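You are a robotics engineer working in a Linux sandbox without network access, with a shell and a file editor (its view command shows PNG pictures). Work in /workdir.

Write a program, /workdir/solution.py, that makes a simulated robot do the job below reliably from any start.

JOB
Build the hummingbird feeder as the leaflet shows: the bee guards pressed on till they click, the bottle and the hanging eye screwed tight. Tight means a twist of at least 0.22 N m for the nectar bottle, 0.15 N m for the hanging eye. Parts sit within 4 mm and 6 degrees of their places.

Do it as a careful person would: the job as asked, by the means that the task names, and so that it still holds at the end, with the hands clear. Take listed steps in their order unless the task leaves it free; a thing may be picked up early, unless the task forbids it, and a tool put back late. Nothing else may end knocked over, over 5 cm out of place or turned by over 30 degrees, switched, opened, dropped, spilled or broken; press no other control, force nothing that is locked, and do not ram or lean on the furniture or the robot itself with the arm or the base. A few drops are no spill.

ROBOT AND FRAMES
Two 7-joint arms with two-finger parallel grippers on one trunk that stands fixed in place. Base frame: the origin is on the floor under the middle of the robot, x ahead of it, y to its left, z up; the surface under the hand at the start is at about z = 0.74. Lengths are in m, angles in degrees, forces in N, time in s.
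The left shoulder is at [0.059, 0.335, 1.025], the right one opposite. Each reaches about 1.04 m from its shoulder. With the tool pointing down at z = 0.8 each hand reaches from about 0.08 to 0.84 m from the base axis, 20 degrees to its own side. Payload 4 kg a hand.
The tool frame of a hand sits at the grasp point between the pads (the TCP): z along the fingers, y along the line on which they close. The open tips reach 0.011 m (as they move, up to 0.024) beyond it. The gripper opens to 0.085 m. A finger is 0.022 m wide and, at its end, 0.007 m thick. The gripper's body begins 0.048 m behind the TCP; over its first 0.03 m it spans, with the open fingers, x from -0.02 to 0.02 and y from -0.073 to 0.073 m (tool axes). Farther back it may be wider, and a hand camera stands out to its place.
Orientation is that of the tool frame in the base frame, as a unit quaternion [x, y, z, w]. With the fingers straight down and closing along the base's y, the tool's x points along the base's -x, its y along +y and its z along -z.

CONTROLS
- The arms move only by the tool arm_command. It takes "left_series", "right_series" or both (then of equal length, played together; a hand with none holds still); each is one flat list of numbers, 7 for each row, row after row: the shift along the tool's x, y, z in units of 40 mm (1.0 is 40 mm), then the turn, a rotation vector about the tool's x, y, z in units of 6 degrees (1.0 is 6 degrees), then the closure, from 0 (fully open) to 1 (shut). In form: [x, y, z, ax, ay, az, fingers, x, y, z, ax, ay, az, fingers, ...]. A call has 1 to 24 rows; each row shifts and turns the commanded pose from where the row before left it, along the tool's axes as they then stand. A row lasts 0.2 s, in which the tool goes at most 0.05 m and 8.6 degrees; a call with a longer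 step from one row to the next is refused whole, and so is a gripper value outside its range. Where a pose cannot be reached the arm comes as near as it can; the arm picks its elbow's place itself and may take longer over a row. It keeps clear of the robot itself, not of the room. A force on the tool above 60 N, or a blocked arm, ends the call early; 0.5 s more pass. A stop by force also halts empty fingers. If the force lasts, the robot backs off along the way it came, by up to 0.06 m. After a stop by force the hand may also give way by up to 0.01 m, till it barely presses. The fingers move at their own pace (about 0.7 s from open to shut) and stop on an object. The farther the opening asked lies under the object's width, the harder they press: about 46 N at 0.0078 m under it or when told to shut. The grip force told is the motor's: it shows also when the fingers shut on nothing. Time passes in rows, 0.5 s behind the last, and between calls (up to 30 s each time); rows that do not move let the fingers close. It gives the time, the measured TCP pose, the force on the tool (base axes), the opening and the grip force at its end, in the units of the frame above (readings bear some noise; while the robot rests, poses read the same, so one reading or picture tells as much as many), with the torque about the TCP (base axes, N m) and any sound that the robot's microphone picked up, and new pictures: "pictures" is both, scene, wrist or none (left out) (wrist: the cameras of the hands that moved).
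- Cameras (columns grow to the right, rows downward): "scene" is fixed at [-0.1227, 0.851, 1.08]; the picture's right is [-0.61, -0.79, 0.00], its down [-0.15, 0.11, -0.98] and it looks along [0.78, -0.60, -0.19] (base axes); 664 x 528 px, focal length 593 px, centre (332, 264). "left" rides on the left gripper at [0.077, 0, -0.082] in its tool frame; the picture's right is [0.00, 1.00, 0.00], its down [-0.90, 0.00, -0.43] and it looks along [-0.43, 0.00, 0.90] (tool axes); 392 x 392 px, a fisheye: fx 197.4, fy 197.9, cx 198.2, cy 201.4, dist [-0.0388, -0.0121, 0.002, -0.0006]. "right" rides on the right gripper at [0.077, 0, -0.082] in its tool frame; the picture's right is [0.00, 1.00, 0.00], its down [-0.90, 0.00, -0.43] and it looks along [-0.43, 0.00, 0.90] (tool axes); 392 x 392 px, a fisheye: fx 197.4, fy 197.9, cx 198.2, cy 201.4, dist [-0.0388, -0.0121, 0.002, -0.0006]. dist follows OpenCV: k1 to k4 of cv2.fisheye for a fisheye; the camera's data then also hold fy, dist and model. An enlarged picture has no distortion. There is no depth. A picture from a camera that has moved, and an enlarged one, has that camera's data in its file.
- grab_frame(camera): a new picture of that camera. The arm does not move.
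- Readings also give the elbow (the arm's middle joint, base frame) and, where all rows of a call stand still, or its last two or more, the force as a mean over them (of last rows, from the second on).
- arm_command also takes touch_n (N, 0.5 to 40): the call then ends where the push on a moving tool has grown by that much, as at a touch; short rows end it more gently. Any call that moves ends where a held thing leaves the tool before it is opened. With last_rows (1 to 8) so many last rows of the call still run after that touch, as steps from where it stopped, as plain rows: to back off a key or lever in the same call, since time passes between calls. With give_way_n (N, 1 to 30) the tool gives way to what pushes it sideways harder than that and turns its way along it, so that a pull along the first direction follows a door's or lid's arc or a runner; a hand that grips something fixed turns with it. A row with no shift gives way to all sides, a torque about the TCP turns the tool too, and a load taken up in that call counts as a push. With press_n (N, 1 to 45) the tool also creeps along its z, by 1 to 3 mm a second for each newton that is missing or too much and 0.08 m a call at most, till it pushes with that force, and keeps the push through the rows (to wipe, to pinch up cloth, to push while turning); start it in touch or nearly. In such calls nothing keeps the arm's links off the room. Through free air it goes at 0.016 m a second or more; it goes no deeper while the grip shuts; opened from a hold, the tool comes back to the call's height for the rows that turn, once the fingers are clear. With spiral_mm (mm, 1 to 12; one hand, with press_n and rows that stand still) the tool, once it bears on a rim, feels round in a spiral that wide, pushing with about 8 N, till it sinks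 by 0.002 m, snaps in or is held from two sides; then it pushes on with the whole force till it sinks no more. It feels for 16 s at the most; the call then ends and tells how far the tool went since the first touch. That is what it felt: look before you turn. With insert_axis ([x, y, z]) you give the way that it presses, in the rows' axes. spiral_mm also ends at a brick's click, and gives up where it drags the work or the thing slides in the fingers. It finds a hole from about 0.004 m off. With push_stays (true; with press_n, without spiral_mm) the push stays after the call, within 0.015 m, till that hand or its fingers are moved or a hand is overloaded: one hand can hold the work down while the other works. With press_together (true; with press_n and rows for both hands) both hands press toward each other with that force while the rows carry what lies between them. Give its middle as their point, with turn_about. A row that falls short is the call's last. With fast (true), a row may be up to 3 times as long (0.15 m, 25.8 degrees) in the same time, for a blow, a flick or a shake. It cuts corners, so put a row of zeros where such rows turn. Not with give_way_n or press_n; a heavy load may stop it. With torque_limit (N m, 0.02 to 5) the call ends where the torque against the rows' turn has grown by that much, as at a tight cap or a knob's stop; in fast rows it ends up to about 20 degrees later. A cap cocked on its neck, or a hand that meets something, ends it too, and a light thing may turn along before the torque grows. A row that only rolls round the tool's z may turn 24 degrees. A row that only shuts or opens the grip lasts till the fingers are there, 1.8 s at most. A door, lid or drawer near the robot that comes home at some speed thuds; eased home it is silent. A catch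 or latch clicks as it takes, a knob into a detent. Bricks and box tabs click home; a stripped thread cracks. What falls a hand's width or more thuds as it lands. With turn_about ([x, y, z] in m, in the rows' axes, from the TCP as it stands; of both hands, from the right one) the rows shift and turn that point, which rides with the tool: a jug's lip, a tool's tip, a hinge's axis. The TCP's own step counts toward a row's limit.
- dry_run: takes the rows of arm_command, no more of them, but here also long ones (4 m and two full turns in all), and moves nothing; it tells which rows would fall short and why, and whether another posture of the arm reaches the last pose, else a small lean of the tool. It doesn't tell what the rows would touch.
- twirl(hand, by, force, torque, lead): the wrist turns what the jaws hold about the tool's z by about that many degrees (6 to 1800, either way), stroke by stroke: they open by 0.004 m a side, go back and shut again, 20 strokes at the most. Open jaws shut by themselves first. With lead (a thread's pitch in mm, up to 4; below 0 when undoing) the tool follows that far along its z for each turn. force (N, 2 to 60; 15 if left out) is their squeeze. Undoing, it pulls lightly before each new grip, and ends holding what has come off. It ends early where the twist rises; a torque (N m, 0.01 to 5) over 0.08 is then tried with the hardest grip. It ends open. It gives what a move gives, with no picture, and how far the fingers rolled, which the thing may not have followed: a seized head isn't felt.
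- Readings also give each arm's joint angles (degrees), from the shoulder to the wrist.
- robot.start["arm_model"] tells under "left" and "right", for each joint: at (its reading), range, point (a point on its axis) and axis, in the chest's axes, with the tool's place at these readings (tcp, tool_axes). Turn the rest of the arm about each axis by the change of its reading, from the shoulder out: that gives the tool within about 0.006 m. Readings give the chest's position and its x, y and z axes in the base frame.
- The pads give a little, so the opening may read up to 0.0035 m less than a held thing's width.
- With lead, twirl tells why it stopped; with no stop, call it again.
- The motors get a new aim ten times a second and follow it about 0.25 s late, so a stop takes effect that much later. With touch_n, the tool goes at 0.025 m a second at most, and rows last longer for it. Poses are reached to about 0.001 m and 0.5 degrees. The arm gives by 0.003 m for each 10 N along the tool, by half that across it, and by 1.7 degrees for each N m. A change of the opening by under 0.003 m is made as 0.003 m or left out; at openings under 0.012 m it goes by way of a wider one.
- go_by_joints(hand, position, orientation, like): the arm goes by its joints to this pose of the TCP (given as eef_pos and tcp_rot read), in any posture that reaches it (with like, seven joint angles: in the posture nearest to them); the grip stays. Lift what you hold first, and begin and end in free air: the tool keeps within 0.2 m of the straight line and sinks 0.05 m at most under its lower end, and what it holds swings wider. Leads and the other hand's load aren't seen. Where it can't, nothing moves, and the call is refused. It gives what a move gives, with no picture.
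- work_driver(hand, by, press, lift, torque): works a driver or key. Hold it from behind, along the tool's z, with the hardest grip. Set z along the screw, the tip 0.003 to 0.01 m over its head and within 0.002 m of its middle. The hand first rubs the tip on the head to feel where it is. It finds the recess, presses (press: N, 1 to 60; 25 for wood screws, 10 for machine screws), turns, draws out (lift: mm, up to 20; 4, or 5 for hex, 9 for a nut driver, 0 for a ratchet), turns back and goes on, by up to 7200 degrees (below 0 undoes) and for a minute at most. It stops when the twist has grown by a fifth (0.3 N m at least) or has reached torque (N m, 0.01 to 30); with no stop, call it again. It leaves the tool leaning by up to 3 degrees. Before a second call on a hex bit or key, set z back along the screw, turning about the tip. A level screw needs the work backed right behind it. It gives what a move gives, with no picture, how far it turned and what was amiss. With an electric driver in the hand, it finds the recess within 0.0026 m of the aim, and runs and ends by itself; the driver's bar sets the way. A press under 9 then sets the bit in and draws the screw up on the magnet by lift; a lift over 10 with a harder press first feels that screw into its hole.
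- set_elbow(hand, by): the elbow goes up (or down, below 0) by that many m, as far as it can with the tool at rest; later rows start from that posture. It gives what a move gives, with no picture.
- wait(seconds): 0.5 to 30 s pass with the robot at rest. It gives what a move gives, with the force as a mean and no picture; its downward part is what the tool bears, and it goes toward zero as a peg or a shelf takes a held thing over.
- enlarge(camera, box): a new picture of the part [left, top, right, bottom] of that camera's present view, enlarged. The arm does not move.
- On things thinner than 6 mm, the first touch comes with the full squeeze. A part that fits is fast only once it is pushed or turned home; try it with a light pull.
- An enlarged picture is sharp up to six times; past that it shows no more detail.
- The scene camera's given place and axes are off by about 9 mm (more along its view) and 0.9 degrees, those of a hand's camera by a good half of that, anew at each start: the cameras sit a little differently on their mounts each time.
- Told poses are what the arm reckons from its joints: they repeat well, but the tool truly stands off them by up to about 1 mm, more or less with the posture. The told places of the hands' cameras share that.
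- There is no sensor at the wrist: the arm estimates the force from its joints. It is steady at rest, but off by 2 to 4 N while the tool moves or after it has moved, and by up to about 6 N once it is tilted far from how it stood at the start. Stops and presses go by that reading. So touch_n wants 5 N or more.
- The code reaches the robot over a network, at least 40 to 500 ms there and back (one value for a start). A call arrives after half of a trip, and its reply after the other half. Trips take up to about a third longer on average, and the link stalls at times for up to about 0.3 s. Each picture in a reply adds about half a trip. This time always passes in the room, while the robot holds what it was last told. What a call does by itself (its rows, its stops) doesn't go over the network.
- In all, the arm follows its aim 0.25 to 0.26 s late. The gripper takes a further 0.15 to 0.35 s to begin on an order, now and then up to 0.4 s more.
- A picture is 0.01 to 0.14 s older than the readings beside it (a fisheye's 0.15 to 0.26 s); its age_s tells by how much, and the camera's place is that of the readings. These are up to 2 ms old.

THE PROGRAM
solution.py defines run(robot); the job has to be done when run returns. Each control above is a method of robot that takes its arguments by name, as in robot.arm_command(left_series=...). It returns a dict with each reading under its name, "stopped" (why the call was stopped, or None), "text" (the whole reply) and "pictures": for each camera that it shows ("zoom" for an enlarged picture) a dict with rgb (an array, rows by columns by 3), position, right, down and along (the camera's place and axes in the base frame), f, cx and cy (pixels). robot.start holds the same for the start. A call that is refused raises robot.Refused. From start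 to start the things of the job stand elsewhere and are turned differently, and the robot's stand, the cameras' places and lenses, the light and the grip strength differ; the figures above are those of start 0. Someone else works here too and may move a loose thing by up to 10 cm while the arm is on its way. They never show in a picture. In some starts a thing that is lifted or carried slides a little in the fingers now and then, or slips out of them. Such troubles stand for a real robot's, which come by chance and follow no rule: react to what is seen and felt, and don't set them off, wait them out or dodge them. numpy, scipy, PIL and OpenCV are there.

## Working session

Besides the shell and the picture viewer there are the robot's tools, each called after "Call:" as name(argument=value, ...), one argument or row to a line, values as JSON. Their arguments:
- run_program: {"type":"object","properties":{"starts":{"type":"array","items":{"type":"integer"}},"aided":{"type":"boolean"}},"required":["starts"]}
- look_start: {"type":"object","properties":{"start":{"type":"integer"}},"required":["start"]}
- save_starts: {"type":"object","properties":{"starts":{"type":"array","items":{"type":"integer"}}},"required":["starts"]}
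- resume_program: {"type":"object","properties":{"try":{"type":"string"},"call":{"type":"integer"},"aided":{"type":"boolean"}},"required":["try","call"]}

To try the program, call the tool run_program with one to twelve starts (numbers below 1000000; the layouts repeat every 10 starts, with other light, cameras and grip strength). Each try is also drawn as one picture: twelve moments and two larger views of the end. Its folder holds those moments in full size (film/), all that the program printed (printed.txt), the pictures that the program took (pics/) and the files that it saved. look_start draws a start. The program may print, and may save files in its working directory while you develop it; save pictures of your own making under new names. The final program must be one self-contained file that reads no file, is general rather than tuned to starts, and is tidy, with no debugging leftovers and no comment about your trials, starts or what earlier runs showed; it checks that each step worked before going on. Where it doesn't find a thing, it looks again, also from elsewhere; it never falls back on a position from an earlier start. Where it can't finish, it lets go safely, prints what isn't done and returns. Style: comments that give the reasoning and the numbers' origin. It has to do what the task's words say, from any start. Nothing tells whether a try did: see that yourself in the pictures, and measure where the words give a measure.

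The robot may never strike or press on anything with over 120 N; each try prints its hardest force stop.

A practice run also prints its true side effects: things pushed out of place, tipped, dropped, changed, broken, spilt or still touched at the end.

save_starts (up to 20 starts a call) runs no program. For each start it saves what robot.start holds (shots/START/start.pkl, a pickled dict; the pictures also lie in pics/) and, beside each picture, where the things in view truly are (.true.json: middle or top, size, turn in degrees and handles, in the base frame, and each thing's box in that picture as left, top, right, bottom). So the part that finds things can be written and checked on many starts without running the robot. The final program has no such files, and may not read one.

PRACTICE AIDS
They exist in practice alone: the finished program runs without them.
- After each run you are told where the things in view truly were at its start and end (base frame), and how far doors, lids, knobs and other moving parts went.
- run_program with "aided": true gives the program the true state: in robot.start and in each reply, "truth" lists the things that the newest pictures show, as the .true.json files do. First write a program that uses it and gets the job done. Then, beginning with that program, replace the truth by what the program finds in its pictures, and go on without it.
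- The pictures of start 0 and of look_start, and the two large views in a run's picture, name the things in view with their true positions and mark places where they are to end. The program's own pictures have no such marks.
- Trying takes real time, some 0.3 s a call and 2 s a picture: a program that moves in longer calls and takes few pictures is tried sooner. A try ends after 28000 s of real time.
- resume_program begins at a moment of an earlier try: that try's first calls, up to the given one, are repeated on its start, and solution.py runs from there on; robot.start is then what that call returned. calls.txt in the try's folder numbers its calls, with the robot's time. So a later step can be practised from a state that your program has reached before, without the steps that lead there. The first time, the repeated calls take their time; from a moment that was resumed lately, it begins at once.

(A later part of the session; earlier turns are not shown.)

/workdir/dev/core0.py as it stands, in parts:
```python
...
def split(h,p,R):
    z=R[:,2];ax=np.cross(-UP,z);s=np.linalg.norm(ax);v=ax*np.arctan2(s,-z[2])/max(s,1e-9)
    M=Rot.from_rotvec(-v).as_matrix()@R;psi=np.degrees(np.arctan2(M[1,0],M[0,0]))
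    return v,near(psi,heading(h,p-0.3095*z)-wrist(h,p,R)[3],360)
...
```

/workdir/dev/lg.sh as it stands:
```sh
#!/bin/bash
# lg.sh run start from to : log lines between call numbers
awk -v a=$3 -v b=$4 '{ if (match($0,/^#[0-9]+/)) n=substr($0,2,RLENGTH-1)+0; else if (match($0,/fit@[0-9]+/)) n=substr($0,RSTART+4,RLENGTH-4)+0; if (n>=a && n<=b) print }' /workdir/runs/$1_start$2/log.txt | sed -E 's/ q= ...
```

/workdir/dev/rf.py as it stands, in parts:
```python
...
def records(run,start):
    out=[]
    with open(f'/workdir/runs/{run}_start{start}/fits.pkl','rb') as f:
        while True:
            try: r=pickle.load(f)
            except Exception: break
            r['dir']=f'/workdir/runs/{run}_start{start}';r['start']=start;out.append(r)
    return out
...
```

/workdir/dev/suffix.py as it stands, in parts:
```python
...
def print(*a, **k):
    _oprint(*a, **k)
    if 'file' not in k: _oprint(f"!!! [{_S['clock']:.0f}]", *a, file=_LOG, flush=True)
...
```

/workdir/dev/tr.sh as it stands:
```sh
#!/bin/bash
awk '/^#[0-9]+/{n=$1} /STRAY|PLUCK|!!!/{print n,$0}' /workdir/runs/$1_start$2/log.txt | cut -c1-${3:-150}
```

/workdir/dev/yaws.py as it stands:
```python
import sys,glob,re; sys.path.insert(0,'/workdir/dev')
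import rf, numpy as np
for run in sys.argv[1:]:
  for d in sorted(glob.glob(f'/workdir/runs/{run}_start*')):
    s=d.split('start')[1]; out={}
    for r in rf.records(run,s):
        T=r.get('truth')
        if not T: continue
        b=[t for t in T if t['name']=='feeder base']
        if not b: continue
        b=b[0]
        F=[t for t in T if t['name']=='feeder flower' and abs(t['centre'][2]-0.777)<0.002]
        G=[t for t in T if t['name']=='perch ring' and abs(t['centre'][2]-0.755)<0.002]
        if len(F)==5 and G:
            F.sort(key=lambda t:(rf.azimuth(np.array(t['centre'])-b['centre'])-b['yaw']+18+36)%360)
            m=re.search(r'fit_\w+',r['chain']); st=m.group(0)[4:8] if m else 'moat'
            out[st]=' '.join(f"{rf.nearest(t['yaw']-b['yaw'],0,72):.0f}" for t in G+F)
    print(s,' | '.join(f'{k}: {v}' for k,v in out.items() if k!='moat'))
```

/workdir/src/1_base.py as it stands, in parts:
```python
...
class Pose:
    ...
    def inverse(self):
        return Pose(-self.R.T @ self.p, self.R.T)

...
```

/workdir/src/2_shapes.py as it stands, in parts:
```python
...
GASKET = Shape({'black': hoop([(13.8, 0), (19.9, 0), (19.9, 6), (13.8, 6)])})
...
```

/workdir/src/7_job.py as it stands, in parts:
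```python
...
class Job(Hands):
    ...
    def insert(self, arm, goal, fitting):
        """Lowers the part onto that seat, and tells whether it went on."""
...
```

```bash
cd /workdir; cut -c1-200 runs/014_start63/printed.txt | head -30; sed -n 60,103p src/2_shapes.py | cut -c1-170; python3 - <<'EOF'
import glob,re
for f in sorted(glob.glob('/workdir/runs/0[12][23589]*/log.txt')):
    L=[l for l in open(f)]
    for i,l in enumerate(L):
        if 'fit_gasket' in l and 'insert>feel' in l:
            z=lambda l: float(re.search(r'p=[-\d.]+,[-\d.]+,([\d.]+)',l).group(1))
            g=[x for x in L[max(0,i-12):i] if 'line_up GASKET' in x]
            h=[x for x in L[max(0,i-14):i] if 'line_up' in x and 'glide' in x]
            t=[x for x in L[i:i+14] if 'touch_down>feel' in x]
            if not(g and h and t): continue
            tz=re.search(r' z=([\d.]+) tilt=(\d+)',g[-1])
            if not tz: continue
            print(f.split('/')[3][-5:].strip('trap'), f"foot-tip {z(h[-1])-24.55-(float(tz.group(1))*1e3-3):.1f}", 'tilt',tz.group(2),'end',z(l), re.search(r'w=\S+',l).group(0), 'td', [round(z(x)) for x in t], end=' |\n')
EOF
```

```text
trial 0 trouble it has slid in the fingers
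trial 1 trouble it has slid in the fingers
trial 2 36 28 0 w 0.0364 gf 0.4 released ([1.0, 0.0, 784.0], 12) pushed ([0.0, 0.0, 773.0], 0)
Traceback (most recent call last):
  File "solution.py", line 2062, in run
    body(_resume(robot))
    ~~~~^^^^^^^^^^^^^^^^
  File "solution.py", line 2054, in body
    arm.glide(arm.goal+UP*0.03,step=0.006)
    ~~~~~~~~~^^^^^^^^^^^^^^^^^^^^^^^^^^^^^
  File "solution.py", line 947, in glide
    self.play(self.rows(poses, step) + [np.zeros(6)])
    ~~~~~~~~~^^^^^^^^^^^^^^^^^^^^^^^^^^^^^^^^^^^^^^^^
  File "solution.py", line 942, in play
    raise Trouble(reply['stopped'] or f'the {self.name} hand fell short')
<run_path>.Trouble: stopped in row 6 (left hand): the held thing left the tool; the commanded pose is now the measured one
    def resting(self, middle, floor, lean=0, yaw=0):
        """Its pose on a floor of that height, with its middle over that point and its axis leaning towards the yaw."""
        return self.lying_as(spin(UP * yaw) @ spin((0, lean, 0)), middle, floor)

    def lying_as(self, R, middle, floor):
        return Pose((middle - R @ self.middle) * FLAT + UP * (floor - (self.corners @ R[2]).min()), R)


def moved(solid, vector, at=(0, 0, 0)):
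    return Pose(np.array(at) * MM, spin(vector))(solid)


TABLE = 0.74
DECK, DECK_RADIUS, BASE_RADIUS, POST_CIRCLE, RING_RADIUS = 0.030, 0.066, 0.074, 0.046, 0.102

# What the parts go over, with heights counted from the table.
POST = Shape({}, [(0, 0, 54, 3.0), (0, 0, 52.7, 3.9)])
NECK = Shape({}, [(0, 0, 50, 11.6), (0, 0, 50, 8.8)])
STUD = Shape({'yellow': [lathe([(3, 171), (3, 180), (2.4, 181)], sides=16)]})
POSTS = Shape({}, [(*at, 54, 3.0) for at in fives(46)] + NECK.creases, 72)

BASE = Shape({'red': [lathe([(72, 0), (73.9, 4), (73.9, 8)], sides=64), lathe([(13, 30), (13, 50)]),
                      lathe([(66, 8), (66, 26), (65, 29), (62, 30)], sides=64)]
              + [lathe([(4, 30), (4, 54)], at, 12) for at in fives(46)]},
             POSTS.creases, 72)
RING = Shape({'green': [lathe([(73, 0), (73, 13)], sides=48)]
              + hoop([(95.35, 7.3), (101.7, 7.3), (101.7, 11.3), (95.35, 11.3)], 40)
              + [moved(box((70, 97), (-4.3, 4.3), (7.4, 10.6)), UP * 72 * k) for k in range(5)]}, period=72)
GASKET = Shape({'black': hoop([(13.8, 0), (19.9, 0), (19.9, 6), (13.8, 6)])})
FLOWER = Shape({'white': [lathe([(9.6, 0), (9.6, 10)]), lathe([(15.4, 10.2), (12, 14)], sides=40)]
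                + [lathe([(8.7, 11.15), (8.7, 14)], at) for at in fives(7.57)]}, [(0, 0, 14, 4.4)], 72)
DOME = lathe([(7.6, 0), (7.6, 10.3), (7.1, 12), (4.3, 14), (1.5, 15)])
GUARD = Shape({'yellow': [DOME], 'shade': [DOME]})   # its glossy rim loses its colour, but not its edge
CAP = Shape({'red': [lathe([(18, 115)], sides=32)]})   # all that shows clearly of a standing bottle
COLLAR = lathe([(21.2, 0), (21.2, 15)])
WALL = lathe([(12.7, 15.8), (29, 43.6), (29, 107.6), (27, 112), (20.5, 115)], sides=32)
BOTTLE = Shape({'red': [COLLAR], 'clear': [COLLAR, WALL * [28 / 29, 28 / 29, 1]], 'shade': [COLLAR, WALL],
                'yellow': [lathe([(3, 115), (3, 145)], sides=12)]})
MOAT = Shape({'red': [lathe([(25, 0), (26.8, 20)], sides=40)]}, [(0, 0, 20, 23.65), (0, 0, 20, 7.95), (0, 0, 20, 3.6)])
NUT = lathe([(10.6, 0), (10.6, 9.3), (3, 14.6)])
LOOP = [moved(wedge, (0, 90, 0), (0, 0, 28)) for wedge in hoop(tube(2.6, 12.35, 0), 24)]
EYE = Shape({'yellow': [NUT] + LOOP, 'shade': [NUT]}, period=180)
CROWN = Shape({'yellow': [lathe([(10.4, 9.3), (3, 14.6)])] + LOOP}, period=180)   # in the moat, its side mirrors the red

50 foot-tip 2.1 tilt 0 end 815.8 w=16 td [799] |
51 foot-tip 4.4 tilt 2 end 815.4 w=-4 td [799] |
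52 foot-tip 0.4 tilt 0 end 813.1 w=79 td [798] |
53 foot-tip 1.7 tilt 0 end 814.4 w=-17 td [812, 811] |
54 foot-tip 1.6 tilt 0 end 814.4 w=25 td [800] |
55 foot-tip 1.0 tilt 1 end 815.5 w=80 td [814, 812] |
56 foot-tip 0.8 tilt 1 end 813.9 w=-102 td [799] |
57 foot-tip 1.5 tilt 0 end 813.9 w=81 td [799] |
58 foot-tip 0.1 tilt 1 end 813.5 w=58 td [798] |
59 foot-tip 1.2 tilt 1 end 814.2 w=-96 td [799] |
61 foot-tip 0.7 tilt 1 end 814.2 w=-19 td [799] |
62 foot-tip 2.2 tilt 1 end 813.9 w=64 td [799] |
63 foot-tip 0.8 tilt 0 end 814.7 w=57 td [795] |
64 foot-tip 0.1 tilt 0 end 814.8 w=55 td [800] |
65 foot-tip 1.2 tilt 1 end 814.2 w=3 td [813, 810] |
67 foot-tip 0.1 tilt 1 end 814.2 w=-100 td [799] |
68 foot-tip -0.0 tilt 1 end 814.4 w=57 td [799] |
69 foot-tip 1.1 tilt 0 end 814.4 w=-96 td [799] |
70 foot-tip 1.0 tilt 0 end 813.5 w=61 td [798] |
71 foot-tip 1.7 tilt 0 end 814.3 w=25 td [799] |
72 foot-tip 2.6 tilt 0 end 814.0 w=48 td [799] |
73 foot-tip 1.6 tilt 0 end 814.0 w=59 td [799] |
74 foot-tip 1.2 tilt 1 end 813.9 w=11 td [799] |
75 foot-tip 0.9 tilt 0 end 813.8 w=3 td [799] |
77 foot-tip 1.8 tilt 0 end 814.6 w=51 td [799] |
78 foot-tip 0.9 tilt 0 end 814.3 w=58 td [799] |
79 foot-tip 2.5 tilt 0 end 814.0 w=54 td [799] |
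80 foot-tip 3.0 tilt 0 end 814.2 w=61 td [799] |
82 foot-tip 2.1 tilt 0 end 814.8 w=63 td [800] |
83 foot-tip 2.4 tilt 0 end 814.1 w=-93 td [799] |
84 foot-tip 2.0 tilt 1 end 814.2 w=11 td [808, 799] |
85 foot-tip 2.0 tilt 0 end 814.1 w=4 td [800] |
87 foot-tip 2.7 tilt 1 end 814.1 w=66 td [799] |
88 foot-tip 1.6 tilt 0 end 814.2 w=57 td [800] |
89 foot-tip 1.0 tilt 0 end 813.6 w=-96 td [799] |
90 foot-tip 2.0 tilt 0 end 814.0 w=61 td [799] |
91 foot-tip 2.2 tilt 0 end 814.0 w=41 td [799] |
100 foot-tip 0.1 tilt 0 end 813.7 w=76 td [799] |
101 foot-tip 2.2 tilt 0 end 814.0 w=-24 td [812, 809] |
92 foot-tip 1.5 tilt 0 end 814.1 w=33 td [799] |
93 foot-tip 2.0 tilt 1 end 814.4 w=57 td [799] |
94 foot-tip 1.2 tilt 0 end 814.4 w=55 td [799] |
95 foot-tip 1.5 tilt 0 end 814.1 w=-57 td [799] |
96 foot-tip 0.6 tilt 0 end 814.2 w=51 td [799] |
97 foot-tip 2.4 tilt 0 end 814.6 w=51 td [799] |
98 foot-tip 1.5 tilt 0 end 813.7 w=43 td [798] |
99 foot-tip 1.4 tilt 0 end 814.2 w=-96 td [799] |
```

```bash
cd /workdir; export OMP_NUM_THREADS=1 OPENBLAS_NUM_THREADS=1; cat > dev/gas.py <<'EOF'
import sys,glob,re; sys.path.insert(0,'/workdir/dev')
import rf, numpy as np
for d in sorted(x for run in sys.argv[1:] for x in glob.glob(f'/workdir/runs/{run}_start*')):
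    run,s=d.split('/')[-1].split('_start'); R=[r for r in rf.records(run,s) if r.get('truth') and 'fit_gasket' in r['chain']]
    k=[i for i,r in enumerate(R) if r['shape']=='NECK']
    if not k: continue
    def rel(r,ax):
        T={t['name']:t for t in r['truth']}
        if 'gasket' not in T or 'feeder base' not in T: return '-'
        v=(np.array(T['gasket']['centre'])-np.array(T['feeder base']['centre'])*[1,1,0]-[0,0,0.74])*1e3
        return f"{v@ax[:,0]:.0f},{v@ax[:,1]:.0f},z{v[2]:.0f}/{T['gasket']['tilt']}"
    i=k[0]; tool=rf.Pose(*R[i]['tool']); g=[r for r in R[:i] if r['shape']=='GASKET'][-1]
    hold=(tool.inverse()@rf.Pose(*g['pose'])).p*1e3
    ax=tool.R*[1,np.sign(-hold[1]),1]
    T={t['name']:t for t in R[i]['truth']}
    eg=(rf.Pose(*g['pose']).p-T['gasket']['centre'])*1e3; en=(rf.Pose(*R[i]['pose']).p-T['feeder base']['centre'])*1e3
    print(s, f"hold {hold[0]:.1f},{abs(hold[1]):.1f} err {(en-eg)@ax[:,0]:.1f},{(en-eg)@ax[:,1]:.1f}", *[rel(r,ax) for r in R[i+1:i+3]], end='  |  ' if int(s)%2==0 else '\n')
EOF
python3 dev/gas.py 012 013 015 018 023
```

```text
50 hold -1.8,14.6 err -3.8,0.8 6,0,z33/0 6,0,z33/0  |  51 hold -7.3,16.0 err -3.8,0.9 6,-1,z33/0 5,-1,z33/0
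52 hold 0.1,14.1 err 1.4,-0.2 0,0,z33/0 0,0,z33/0  |  53 hold -0.5,14.3 err 1.9,-0.1 -0,-0,z45/14 -1,0,z33/0
54 hold -0.4,14.2 err 0.1,0.6 -0,0,z33/0 -0,0,z33/0  |  55 hold -1.9,14.6 err -3.1,1.1 8,1,z46/18 7,0,z33/0
56 hold -0.3,14.5 err 1.3,-0.4 -0,0,z33/0 -0,0,z33/0  |  57 hold -0.7,14.1 err -0.1,-0.1 -0,0,z33/0 -0,0,z33/0
58 hold -0.1,13.8 err 0.8,0.3 -1,0,z33/0 -1,0,z33/0  |  59 hold 0.0,14.1 err 0.7,0.8 1,-0,z33/0 1,-0,z33/0
61 hold -0.4,14.8 err 0.4,1.0 1,-0,z44/12 -0,-0,z33/0
62 hold 0.4,14.3 err -0.7,0.8 0,-1,z33/0 0,-1,z33/0  |  63 hold 0.4,14.2 err 0.1,0.4 -0,-5,z93/0 -20,-7,z44/39
64 hold -0.0,14.2 err 0.0,1.0 -0,1,z33/0 0,0,z33/0  |  65 hold -0.5,14.1 err 0.6,0.6 -1,-0,z46/17 -1,-0,z44/14
67 hold -0.4,13.9 err 0.4,-0.7 -0,0,z33/0 -0,1,z33/0
68 hold 0.2,14.4 err -0.4,0.7 -1,-0,z45/15 -1,-0,z33/0  |  69 hold -0.2,14.3 err 1.1,-0.3 1,0,z33/0 1,0,z33/0
70 hold -0.6,13.8 err 0.2,0.6 0,-0,z33/0 0,-0,z33/0  |  71 hold 0.2,13.4 err 0.4,0.1 0,0,z33/0 0,0,z33/0
72 hold 0.2,15.0 err -0.2,0.3 -1,1,z33/0 -0,0,z33/0  |  73 hold -0.2,14.4 err 0.3,0.1 0,0,z33/0 0,0,z33/0
74 hold -0.3,14.4 err 0.1,-0.0 -0,-0,z33/0 -0,-0,z33/0  |  75 hold -0.1,15.0 err 0.3,0.4 -0,-0,z33/0 -0,-0,z33/0
77 hold -0.3,14.3 err 0.7,0.3 1,1,z33/0 0,1,z33/0
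78 hold -0.1,14.4 err 0.1,0.3 -1,1,z33/0 -1,1,z33/0  |  79 hold -0.1,13.7 err -0.0,-0.2 1,1,z33/0 1,1,z33/0
80 hold -0.5,14.8 err 0.6,0.1 1,-0,z33/0 1,-0,z33/0  |  82 hold -0.4,15.0 err 0.3,0.1 -1,1,z33/0 -1,1,z33/0  |  83 hold -0.8,13.9 err -0.2,-0.0 -1,1,z33/0 -1,1,z33/0
84 hold 0.2,14.3 err -0.5,0.5 2,0,z44/15 1,-1,z33/0  |  85 hold -0.7,13.8 err -0.1,0.7 -1,-0,z33/0 -1,-0,z33/0
87 hold 0.2,14.3 err 0.1,0.2 -0,1,z33/0 -0,1,z33/0
88 hold -0.5,14.7 err -0.3,0.3 -0,1,z33/0 -0,1,z33/0  |  89 hold -0.8,14.2 err 1.6,-0.1 1,-0,z46/17 0,-0,z33/0
90 hold -0.6,14.6 err 0.0,0.6 1,1,z33/0 -0,0,z33/0  |  91 hold 0.3,14.8 err 0.8,0.7 -0,-0,z33/0 -0,-0,z33/0
100 hold -0.4,14.5 err 0.2,-0.1 -1,1,z33/0 -1,1,z33/0  |  101 hold -0.5,14.5 err -0.0,-0.7 0,-1,z46/17 -1,2,z46/30
92 hold -0.1,13.6 err 0.4,0.9 -0,0,z45/14 -1,1,z33/0  |  93 hold -1.2,14.2 err 1.0,0.9 -1,-1,z33/0 -1,-1,z33/0
94 hold 0.0,14.5 err -0.3,-0.1 1,1,z33/0 1,1,z33/0  |  95 hold -0.1,14.3 err -0.2,0.1 -1,-1,z33/0 -1,-1,z33/0
96 hold 0.1,14.4 err 0.1,-0.7 -0,0,z33/0 -0,0,z33/0  |  97 hold -0.9,14.4 err 0.9,1.3 -0,0,z33/0 -0,0,z33/0
98 hold -0.1,13.8 err 0.4,0.1 -1,1,z33/0 -1,1,z33/0  |  99 hold -0.7,14.4 err 0.2,-0.3 1,1,z33/0 1,1,z33/0
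```

```bash
cd /workdir; export OMP_NUM_THREADS=1 OPENBLAS_NUM_THREADS=1; dev/tr.sh 023 92 120 | head -12; n=$(dev/tr.sh 023 92 | grep "ant moat: stopped" | sed 's/#//; s/ .*//'); dev/lg.sh 023 92 $((n-1)) $((n+60)) 175 | grep -v "recognise\|relax" | head -60
```

```text
#60 !!! [91] perch ring: stopped in row 4 (left hand): the held thing left the tool; the commanded pose is now the measu
#91 !!! [141] perch ring: CHAOS 3/18 hand 0.331 from base; [0.695, 0.55, 0.747] tilt 0 r=0.298
#147 !!! [217] gasket: CHAOS 4/15 hand 0.089 from base; [0.592, 0.263, 0.758] tilt 55 r=0.105
#166    STRAY gasket 588.4,262.5,744.0 TRUE ([0.592, 0.263, 0.758], 55)
#166    PLUCK None
#179 !!! [256] gasket: the gasket that fell is still missing
#197    STRAY gasket 604.8,259.7,751.0 TRUE ([0.606, 0.261, 0.743], 0)
#197    PLUCK left side=15 tilt=0 z=0.767 cost=0.18 -> 595,545,742
#212 !!! [298] gasket: the fingers missed the gasket
#230    STRAY gasket 604.6,265.3,745.0 TRUE ([0.605, 0.265, 0.743], 0)
#602 !!! [828] ant moat: stopped in row 5 (left hand): the held thing left the tool; the commanded pose is now the measu
#631 !!! [866] ant moat: the feeder is not where it was
#602 [828] line_up>travel>_go>go>glide l n=18 p=717.5,-140.0,853.8 yaw=-46 tilt=36.1 F=1.5,-1.0,0.7 Tz=-0.15 w=49.3 gf=0  ['stopped in row 5 (left hand): the held thing left t
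!!! [828] ant moat: stopped in row 5 (left hand): the held thing left the tool; the commanded pose is now the measured one
#604 [830] recover>free>let_go>grip l n=1 p=717.5,-140.0,853.5 yaw=-46 tilt=36.0 F=1.4,-0.8,0.6 Tz=-0.16 w=70.5 gf=0  
#605 [832] recover>free>let_go>glide l n=2 p=717.7,-140.7,894.9 yaw=-46 tilt=36.1 F=2.8,-0.1,1.5 Tz=-0.25 w=70.5 gf=0  
#607 [834] recover>overlook>travel>_go>go>glide l n=8 p=693.7,-46.0,908.6 yaw=-76 tilt=44.7 F=3.0,-1.2,2.5 Tz=-0.45 w=70.5 gf=0  
#608 [836] recover>overlook>grip l n=1 p=693.4,-46.5,908.4 yaw=-76 tilt=45.0 F=3.4,-2.0,2.0 Tz=-0.31 w=85.3 gf=0  
   PARTS 16 eye(636,-258/105) moa(738,-227)
=== fit_moat after call 610 at 836 s
   plan l ant moat at 738,-227,750 style=(36, 0, 1) side=-45 cost=1.39 -> seat 710,259,891
#612 [840] take>travel>_go>go>glide l n=8 p=733.6,-223.1,829.2 yaw=-45 tilt=36.0 F=1.6,-0.4,2.5 Tz=-0.09 w=70.5 gf=0  
   fit@614 identify MOAT s=0.94 n=437 c=738.6,-226.9,750.0 lean=0 yaw=0.0 moved=0.3,0.3,0.0 TRUE d=-0.4,0.1,0.0 z=0.75 tilt=0 dyaw=31
   plan l ant moat at 739,-227,750 style=(36, 0, 1) side=-45 cost=0.86 -> seat 710,259,891
#615 [844] take>pick_up>close>feel l n=13 p=734.2,-222.4,767.4 yaw=-45 tilt=35.9 F=1.0,0.2,1.3 Tz=0.06 w=70.5 gf=0  
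#616 [846] take>pick_up>close>grip l n=1 p=734.5,-222.6,768.8 yaw=-45 tilt=36.3 F=1.3,0.4,2.6 Tz=-0.18 w=53.2 gf=18  
#618 [850] line_up>travel>_go>go>glide l n=18 p=679.1,293.6,959.3 yaw=-48 tilt=36.5 F=1.6,-1.1,1.4 Tz=0.08 w=53.2 gf=18  
   fit@619 locate RING s=0.97 n=393 c=709.3,260.2,754.5 lean=0 yaw=-47.0 moved=0.2,-0.4,0.0 TRUE d=-0.7,-0.8,-0.5 z=0.755 tilt=0 dyaw=0
   fit@620 line_up MOAT s=0.71 n=476 c=683.3,289.2,940.5 lean=0 yaw=-2.4 moved=-0.1,-0.2,0.0 TRUE d=-0.7,0.2,0.5 z=0.94 tilt=1 dyaw=32
   fit@621 line_up STUD s=1.00 n=42 c=709.8,259.6,916.0 lean=0 yaw=-47.4 moved=-0.0,0.7,0.0 TRUE d=-1.2,0.6,68.0 z=0.848 tilt=0 dyaw=-3
#622 [853] insert>glide l n=4 p=705.2,263.6,954.5 yaw=-48 tilt=36.3 F=1.8,-0.9,1.2 Tz=-0.06 w=53.2 gf=18  
#623 [854] insert>glide l n=2 p=705.7,264.6,952.5 yaw=-47 tilt=36.4 F=1.8,-1.0,1.4 Tz=-0.02 w=53.2 gf=18  
#624 [855] insert>glide l n=2 p=706.7,264.0,951.5 yaw=-47 tilt=36.4 F=1.7,-0.6,1.4 Tz=-0.04 w=53.2 gf=18  
#625 [858] insert>feel l n=10 p=706.6,263.7,919.1 yaw=-47 tilt=36.4 F=2.0,0.5,1.9 Tz=-0.17 w=52.5 gf=19 TOUCH 
#627 [861] let_go>grip l n=1 p=706.6,263.8,919.6 yaw=-47 tilt=36.4 F=1.9,0.4,1.9 Tz=-0.16 w=69.5 gf=0  
#628 [862] let_go>glide l n=2 p=706.4,263.6,960.5 yaw=-47 tilt=36.4 F=2.6,-0.7,0.9 Tz=-0.21 w=69.5 gf=0  
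   fit@629 locate RING s=0.28 n=595 c=708.7,252.6,754.5 lean=0 yaw=-46.1 moved=-0.6,-7.6,0.0 TRUE d=6.7,-3.4,-16.5 z=0.771 tilt=16 dyaw=4
#631 [866] check>track>_go>go>glide l n=15 p=682.7,241.0,959.0 yaw=33 tilt=24.8 F=1.1,-0.5,2.7 Tz=-0.02 w=69.5 gf=0  
   fit@632 locate RING s=0.41 n=254 c=708.7,257.2,754.5 lean=0 yaw=-49.5 moved=-0.5,-3.0,0.0 TRUE d=6.7,1.2,-16.5 z=0.771 tilt=16 dyaw=1
   fit@633 locate RING s=0.29 n=651 c=707.5,261.6,754.5 lean=0 yaw=-52.5 moved=-1.7,1.4,0.0 TRUE d=5.5,5.6,-16.5 z=0.771 tilt=16 dyaw=-3
!!! [866] ant moat: the feeder is not where it was
#635 [869] recover>overlook>travel>_go>go>glide l n=3 p=655.2,224.1,932.8 yaw=31 tilt=25.1 F=1.1,0.3,1.3 Tz=0.07 w=69.5 gf=0  
#636 [871] recover>overlook>grip l n=1 p=655.4,224.5,932.7 yaw=31 tilt=25.1 F=1.2,0.4,1.2 Tz=0.06 w=85.3 gf=0  
   fit@637 locate RING s=0.23 n=606 c=709.3,254.0,754.5 lean=0 yaw=-54.9 moved=0.0,-6.2,0.0 TRUE d=7.3,-2.0,-16.5 z=0.771 tilt=16 dyaw=-5
#639 [873] recover>overlook>track>_go>go>glide l n=3 p=682.6,241.5,958.8 yaw=33 tilt=25.1 F=1.0,-0.5,0.3 Tz=-0.01 w=85.3 gf=0  
   fit@640 locate RING s=0.42 n=249 c=709.6,257.2,754.5 lean=0 yaw=-49.4 moved=0.4,-3.1,0.0 TRUE d=7.6,1.2,-16.5 z=0.771 tilt=16 dyaw=1
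   fit@641 locate RING s=0.31 n=639 c=707.8,262.2,754.5 lean=0 yaw=-52.9 moved=-1.5,2.0,0.0 TRUE d=5.8,6.2,-16.5 z=0.771 tilt=16 dyaw=-3
   PARTS 16 eye(636,-258/105)
=== fit_moat after call 641 at 873 s
   fit@642 locate RING s=0.29 n=704 c=707.9,261.8,754.5 lean=0 yaw=-52.6 moved=-1.3,1.6,0.0 TRUE d=5.9,5.8,-16.5 z=0.771 tilt=16 dyaw=-3
   fit@643 locate RING s=0.41 n=251 c=709.5,257.3,754.5 lean=0 yaw=-49.4 moved=0.3,-2.9,0.0 TRUE d=7.5,1.3,-16.5 z=0.771 tilt=16 dyaw=1
   fit@644 locate RING s=0.31 n=643 c=707.8,262.1,754.5 lean=0 yaw=-52.8 moved=-1.5,1.8,0.0 TRUE d=5.8,6.1,-16.5 z=0.771 tilt=16 dyaw=-3
!!! [873] ant moat: the feeder is not where it was
#646 [880] recover>overlook>travel>_go>go>glide l n=14 p=661.5,265.9,950.2 yaw=-49 tilt=25.3 F=0.8,0.1,0.7 Tz=-0.08 w=85.3 gf=0  
#647 [880] recover>overlook>grip l n=1 p=661.5,265.6,950.2 yaw=-49 tilt=25.3 F=0.7,-0.1,0.8 Tz=-0.07 w=85.3 gf=0  
   fit@648 locate RING s=0.24 n=637 c=712.0,265.6,754.5 lean=0 yaw=-52.6 moved=2.7,5.4,0.0 TRUE d=10.0,9.6,-16.5 z=0.771 tilt=16 dyaw=-3
#650 [885] recover>overlook>track>_go>go>glide l n=9 p=614.4,270.0,936.7 yaw=-7 tilt=44.9 F=0.6,-1.3,1.5 Tz=0.08 w=85.3 gf=0  
#652 [889] recover>overlook>track>_go>go>unwind>glide l n=6 p=578.8,330.1,1080.3 yaw=-0 tilt=25.3 F=2.5,1.2,0.9 Tz=-0.05 w=85.3 gf=0  
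#653 [892] recover>overlook>track>_go>go>unwind>jump l n=0 p=720.3,371.8,1177.4 yaw=10 tilt=58.3 F=0.0,0.2,2.5 Tz=-0.11 w=85.3 gf=0  
#654 [895] recover>overlook>track>_go>go>unwind>jump l n=0 p=758.1,274.6,1226.7 yaw=11 tilt=71.3 F=1.0,-0.1,1.8 Tz=-0.09 w=85.3 gf=0  
#655 [898] recover>overlook>track>_go>go>unwind>jump l n=0 p=690.7,210.4,1134.3 yaw=-4 tilt=52.3 F=3.5,-0.2,2.5 Tz=-0.16 w=85.3 gf=0  
#656 [901] recover>overlook>track>_go>go>unwind>jump l n=0 p=579.7,330.9,1079.3 yaw=-0 tilt=25.2 F=1.1,0.6,2.5 Tz=-0.07 w=85.3 gf=0  
#658 [903] recover>overlook>track>_go>go>glide l n=6 p=613.8,270.3,936.6 yaw=-7 tilt=44.8 F=-0.1,-0.1,2.8 Tz=0.04 w=85.3 gf=0  
   fit@659 locate RING s=0.51 n=202 c=705.3,258.7,754.5 lean=0 yaw=-51.3 moved=-4.0,-1.6,0.0 TRUE d=3.3,2.7,-16.5 z=0.771 tilt=16 dyaw=-1
   fit@660 locate RING s=0.35 n=526 c=705.0,258.1,754.5 lean=0 yaw=-51.2 moved=-0.3,-0.6,0.0 TRUE d=3.0,2.1,-16.5 z=0.771 tilt=16 dyaw=-1
   PARTS 16 eye(636,-258/105)
=== fit_moat after call 660 at 903 s
   fit@661 locate RING s=0.35 n=572 c=704.9,258.1,754.5 lean=0 yaw=-51.4 moved=-0.3,-0.6,0.0 TRUE d=2.9,2.1,-16.5 z=0.771 tilt=16 dyaw=-1
```

```bash
cd /workdir; export OMP_NUM_THREADS=1 OPENBLAS_NUM_THREADS=1; grep -E "^#(618|62[2-8]) " runs/023_start92/log.txt | sed -E 's/.* (F=[^ ]+) (T=[^ ]+) .* (q=[^ ]+)/\1 \2 \3/' | cut -c1-200; python3 - <<'EOF'
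import sys; sys.path.insert(0,'/workdir/dev')
import rf
for r in rf.records('023',92):
    if r.get('truth') and r['n'] in (619,621,629,637,700):
        print(r['n'],[(t['name'][-6:],t['centre'],t['yaw'],t['tilt']) for t in r['truth'] if t['name'] in('perch ring','feeder base','ant moat','nectar bottle')])
EOF
```

```text
F=1.6,-1.1,1.4 T=0.12,0.29,0.08 q=3,35,23,89,-59,55,96  
F=1.8,-0.9,1.2 T=0.02,0.39,-0.06 q=6,38,23,84,-58,54,91  
F=1.8,-1.0,1.4 T=0.11,0.26,-0.02 q=6,38,23,84,-58,54,91  
F=1.7,-0.6,1.4 T=0.03,0.42,-0.04 q=6,38,23,84,-58,54,91  
F=2.0,0.5,1.9 T=0.03,0.38,-0.17 q=4,41,20,86,-61,51,95 TOUCH 
F=1.9,0.5,1.9 T=0.02,0.38,-0.18 q=4,41,20,86,-61,51,95  
F=1.9,0.4,1.9 T=0.04,0.36,-0.16 q=4,41,20,86,-61,51,95  
F=2.6,-0.7,0.9 T=-0.03,0.51,-0.21 q=5,38,22,83,-57,55,90  
619 [('r base', [0.711, 0.259, 0.767], 41.0, 0), ('h ring', [0.71, 0.261, 0.755], -101.0, 0), ('t moat', [0.684, 0.289, 0.94], -16.0, 1), ('bottle', [0.711, 0.259, 0.848], -170.0, 0)]
621 [('r base', [0.711, 0.259, 0.767], 41.0, 0), ('h ring', [0.71, 0.261, 0.755], -101.0, 0), ('t moat', [0.684, 0.289, 0.94], -16.0, 1), ('bottle', [0.711, 0.259, 0.848], -170.0, 0)]
629 [('r base', [0.712, 0.259, 0.767], 40.0, 0), ('h ring', [0.702, 0.256, 0.771], -104.0, 16), ('t moat', [0.712, 0.258, 0.901], -22.0, 0), ('bottle', [0.712, 0.259, 0.848], -172.0, 0)]
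637 [('r base', [0.712, 0.259, 0.767], 40.0, 0), ('h ring', [0.702, 0.256, 0.771], -104.0, 16), ('t moat', [0.712, 0.258, 0.901], -22.0, 0), ('bottle', [0.712, 0.259, 0.848], -172.0, 0)]
700 [('r base', [0.712, 0.259, 0.767], 40.0, 0), ('h ring', [0.702, 0.256, 0.771], -104.0, 16), ('t moat', [0.712, 0.258, 0.901], -22.0, 0), ('bottle', [0.712, 0.259, 0.848], -172.0, 0)]
```

View /workdir/runs/023_start92/film.png

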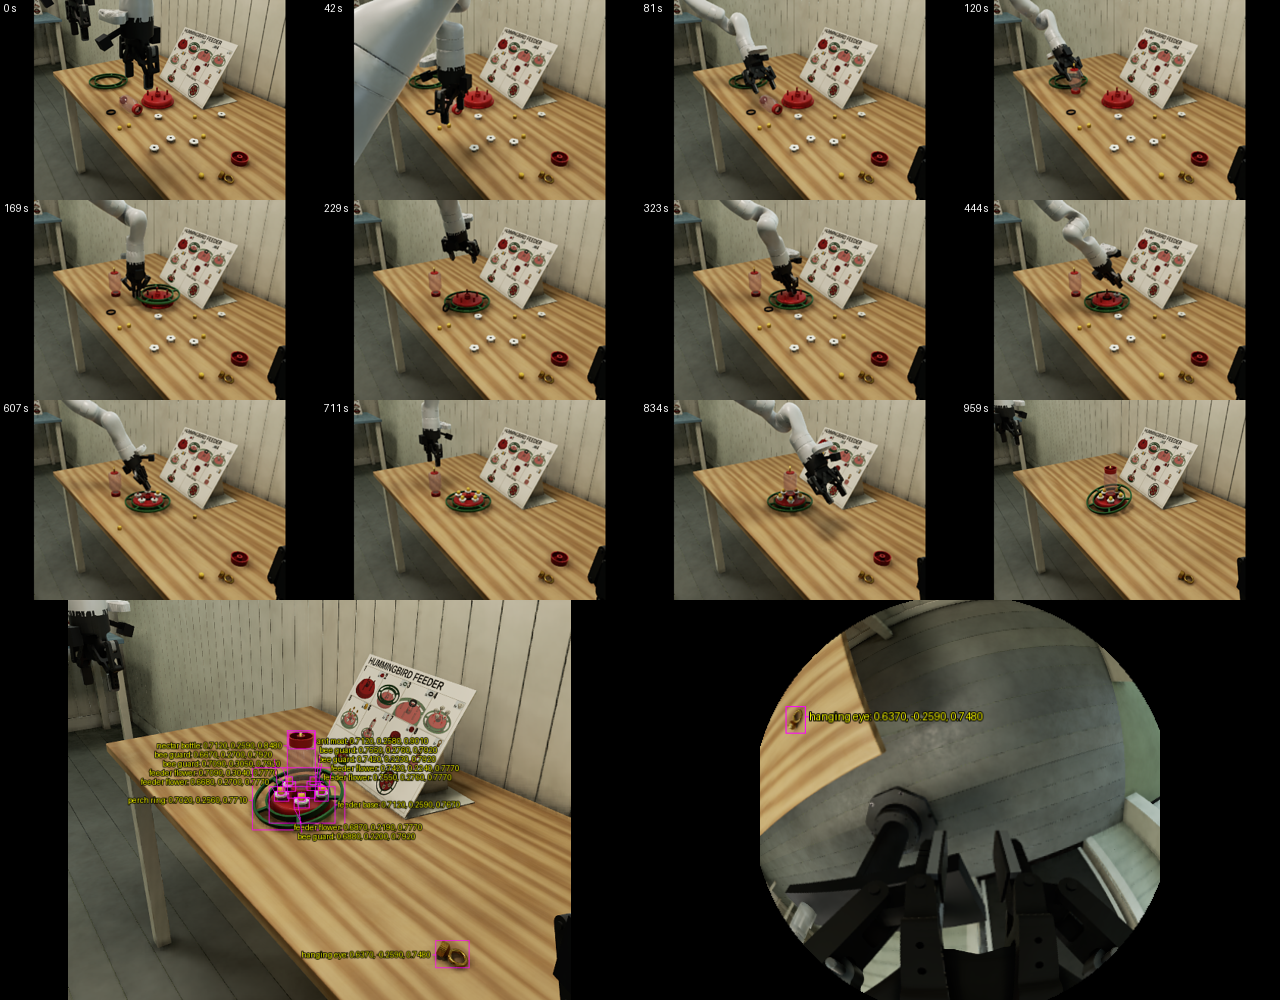

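```bash
cd /workdir; export OMP_NUM_THREADS=1 OPENBLAS_NUM_THREADS=1; python3 dev/yaws.py 023 | cut -c1-150; n=$(dev/tr.sh 023 93 | grep "held up" | head -1 | sed 's/#//; s/ .*//'); grep -E "^#($((n-3))|$((n-2))|$((n-1))|$n|$((n+1))|$((n+2))|$((n+4))|$((n+5))|$((n+6))|$((n+7))|$((n+8))) " runs/023_start93/log.txt | sed -E 's/fit_[a-z]+>//; s/step>//; s/put_on>//; s/fetch>//' | cut -c1-210; dev/lg.sh 023 93 $((n-8)) $((n+30)) 220 | grep -E "plan|PARTS" | head -4; dev/tr.sh 023 97 130 | tail -n +6 | head -16
```

```text
100 flow: 0 -1 -1 -1 1 0 | guar: 0 0 0 0 1 1 | bott: 0 0 0 0 1 1 | eye: 1 0 0 1 1 1
101 
102 
103 
92 flow: 1 0 0 0 1 0 | guar: 1 1 1 1 2 1 | bott: 2 1 1 1 2 1
93 
94 flow: -2 -1 -1 -1 -2 -1 | guar: -2 -1 -1 -1 -2 -1 | bott: 4 7 22 10 1 -1 | eye: 4 21 22 10 1 -1
95 flow: 1 1 0 0 0 1 | guar: 1 1 0 0 0 1
96 flow: -2 0 0 0 0 20
97 flow: 0 0 0 1 -1 1 | guar: 0 0 0 0 -1 0 | bott: 2 0 0 1 -1 1
98 flow: 2 0 1 1 0 1 | guar: 2 0 1 0 0 1 | bott: 3 1 1 0 -1 1 | eye: 3 1 1 0 -1 1
99 flow: 1 0 1 1 1 1 | guar: 1 0 2 1 0 0 | bott: 2 0 2 1 0 0 | eye: 2 0 2 1 -1 0
#238 [321] take>travel>park>_go>go>glide l n=13 p=399.7,560.6,1000.7 yaw=20 tilt=0.2 F=1.8,2.3,0.6 T=-0.18,0.29,0.05 w=37.8 gf=0 q=-29,16,7,96,-2,68,16  
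#240 [326] take>travel>_go>go>glide r n=16 p=791.4,-210.1,815.5 yaw=42 tilt=28.0 F=-0.1,0.7,-2.9 T=0.00,-0.26,-0.06 w=44.5 gf=0 q=-22,75,-69,63,63,51,8  
#241 [327] take>travel>_go>go>glide>relax r n=1 p=791.9,-213.6,802.2 yaw=42 tilt=28.6 F=0.4,1.2,-2.7 T=-0.08,-0.19,0.04 w=44.5 gf=0 q=-22,76,-68,64,64,49,7  
#243 [331] recover>overlook>travel>park>_go>go>glide r n=16 p=398.6,-562.2,984.0 yaw=-20 tilt=0.6 F=2.8,2.9,-1.1 T=-0.38,0.40,-0.14 w=44.5 gf=0 q=-81,36,-75,97,36,75,-21  
#246 [337] take>travel>_go>go>glide r n=16 p=789.8,-202.6,816.1 yaw=-30 tilt=28.5 F=1.0,0.1,-2.0 T=-0.27,-0.08,-0.01 w=44.5 gf=0 q=3,65,-40,59,70,60,-83  
#247 [338] take>travel>_go>go>glide>relax r n=1 p=790.1,-206.1,802.8 yaw=-30 tilt=29.0 F=1.1,1.6,-0.6 T=-0.42,0.03,-0.18 w=44.5 gf=0 q=3,66,-38,61,71,58,-85  
#249 [342] recover>overlook>travel>park>_go>go>glide r n=16 p=398.3,-562.3,984.5 yaw=-20 tilt=0.7 F=1.0,2.2,-2.0 T=-0.42,0.02,0.06 w=44.5 gf=0 q=-81,36,-75,97,36,75,-21  
   plan r flower at 796,-202,747 style=(28, 0, 0) side=42 cost=1.72 -> table 565,-25,740
   PARTS 16 gua(475,326) moa(562,91) gua(730,-155) eye(672,-125/105) gua(529,-105) flo(796,-202) gua(605,-187) gua(600,-255) bot(669,-69/90)
   plan r flower at 796,-202,747 style=(28, 0, 0) side=-30 cost=1.87 -> table 565,-25,740
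   PARTS 16 gua(475,326) moa(562,91) gua(730,-155) eye(672,-125/105) gua(529,-105) flo(796,-202) gua(605,-187) gua(600,-255) bot(669,-69/90)
#253    PLUCK left side=-45 tilt=0 z=0.802 cost=2.21 -> 655,365,740
#593 !!! [1002] nectar bottle: CHAOS 17/45 hand 0.043 from base; [0.648, 0.018, 0.774] tilt 99 r=0.147
#606    STRAY nectar bottle None TRUE False
#667 !!! [1093] nectar bottle: no nectar bottle is to be seen
#688    STRAY nectar bottle 649.0,24.9,779.0 TRUE ([0.648, 0.018, 0.774], 99)
#688    PLUCK None
#701 !!! [1145] nectar bottle: the nectar bottle that fell is still missing
#719    STRAY nectar bottle 651.3,32.2,779.0 TRUE ([0.652, 0.025, 0.775], 102)
#732 !!! [1194] nectar bottle: the nectar bottle that fell is still missing
#744    STRAY nectar bottle None TRUE False
#817 !!! [1302] nectar bottle: no nectar bottle is to be seen
#832    STRAY nectar bottle None TRUE False
#893 !!! [1395] nectar bottle: no nectar bottle is to be seen
#908    STRAY nectar bottle None TRUE False
#977 !!! [1508] nectar bottle: no nectar bottle is to be seen
#991 !!! [1523] Not done: nectar bottle, ant moat, hanging eye
```

```bash
cd /workdir; wc -l src/*; ls; cat dev/build.sh
```

```text
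   114 src/1_base.py
   135 src/2_shapes.py
   313 src/3_vision.py
   327 src/4_room.py
   234 src/5_arm.py
   315 src/6_plan.py
   758 src/7_job.py
  2196 total
__pycache__
bak
dev
fits.pkl
log.txt
mont.py
pics
runs
shots
solution.py
src
start0
truth.py
#!/bin/bash
cd /workdir; cat src/[1-7]_*.py > solution.py; [ "$1" != final ] && cat dev/suffix.py $2 >> solution.py; python3 -m py_compile solution.py && wc -l solution.py
```

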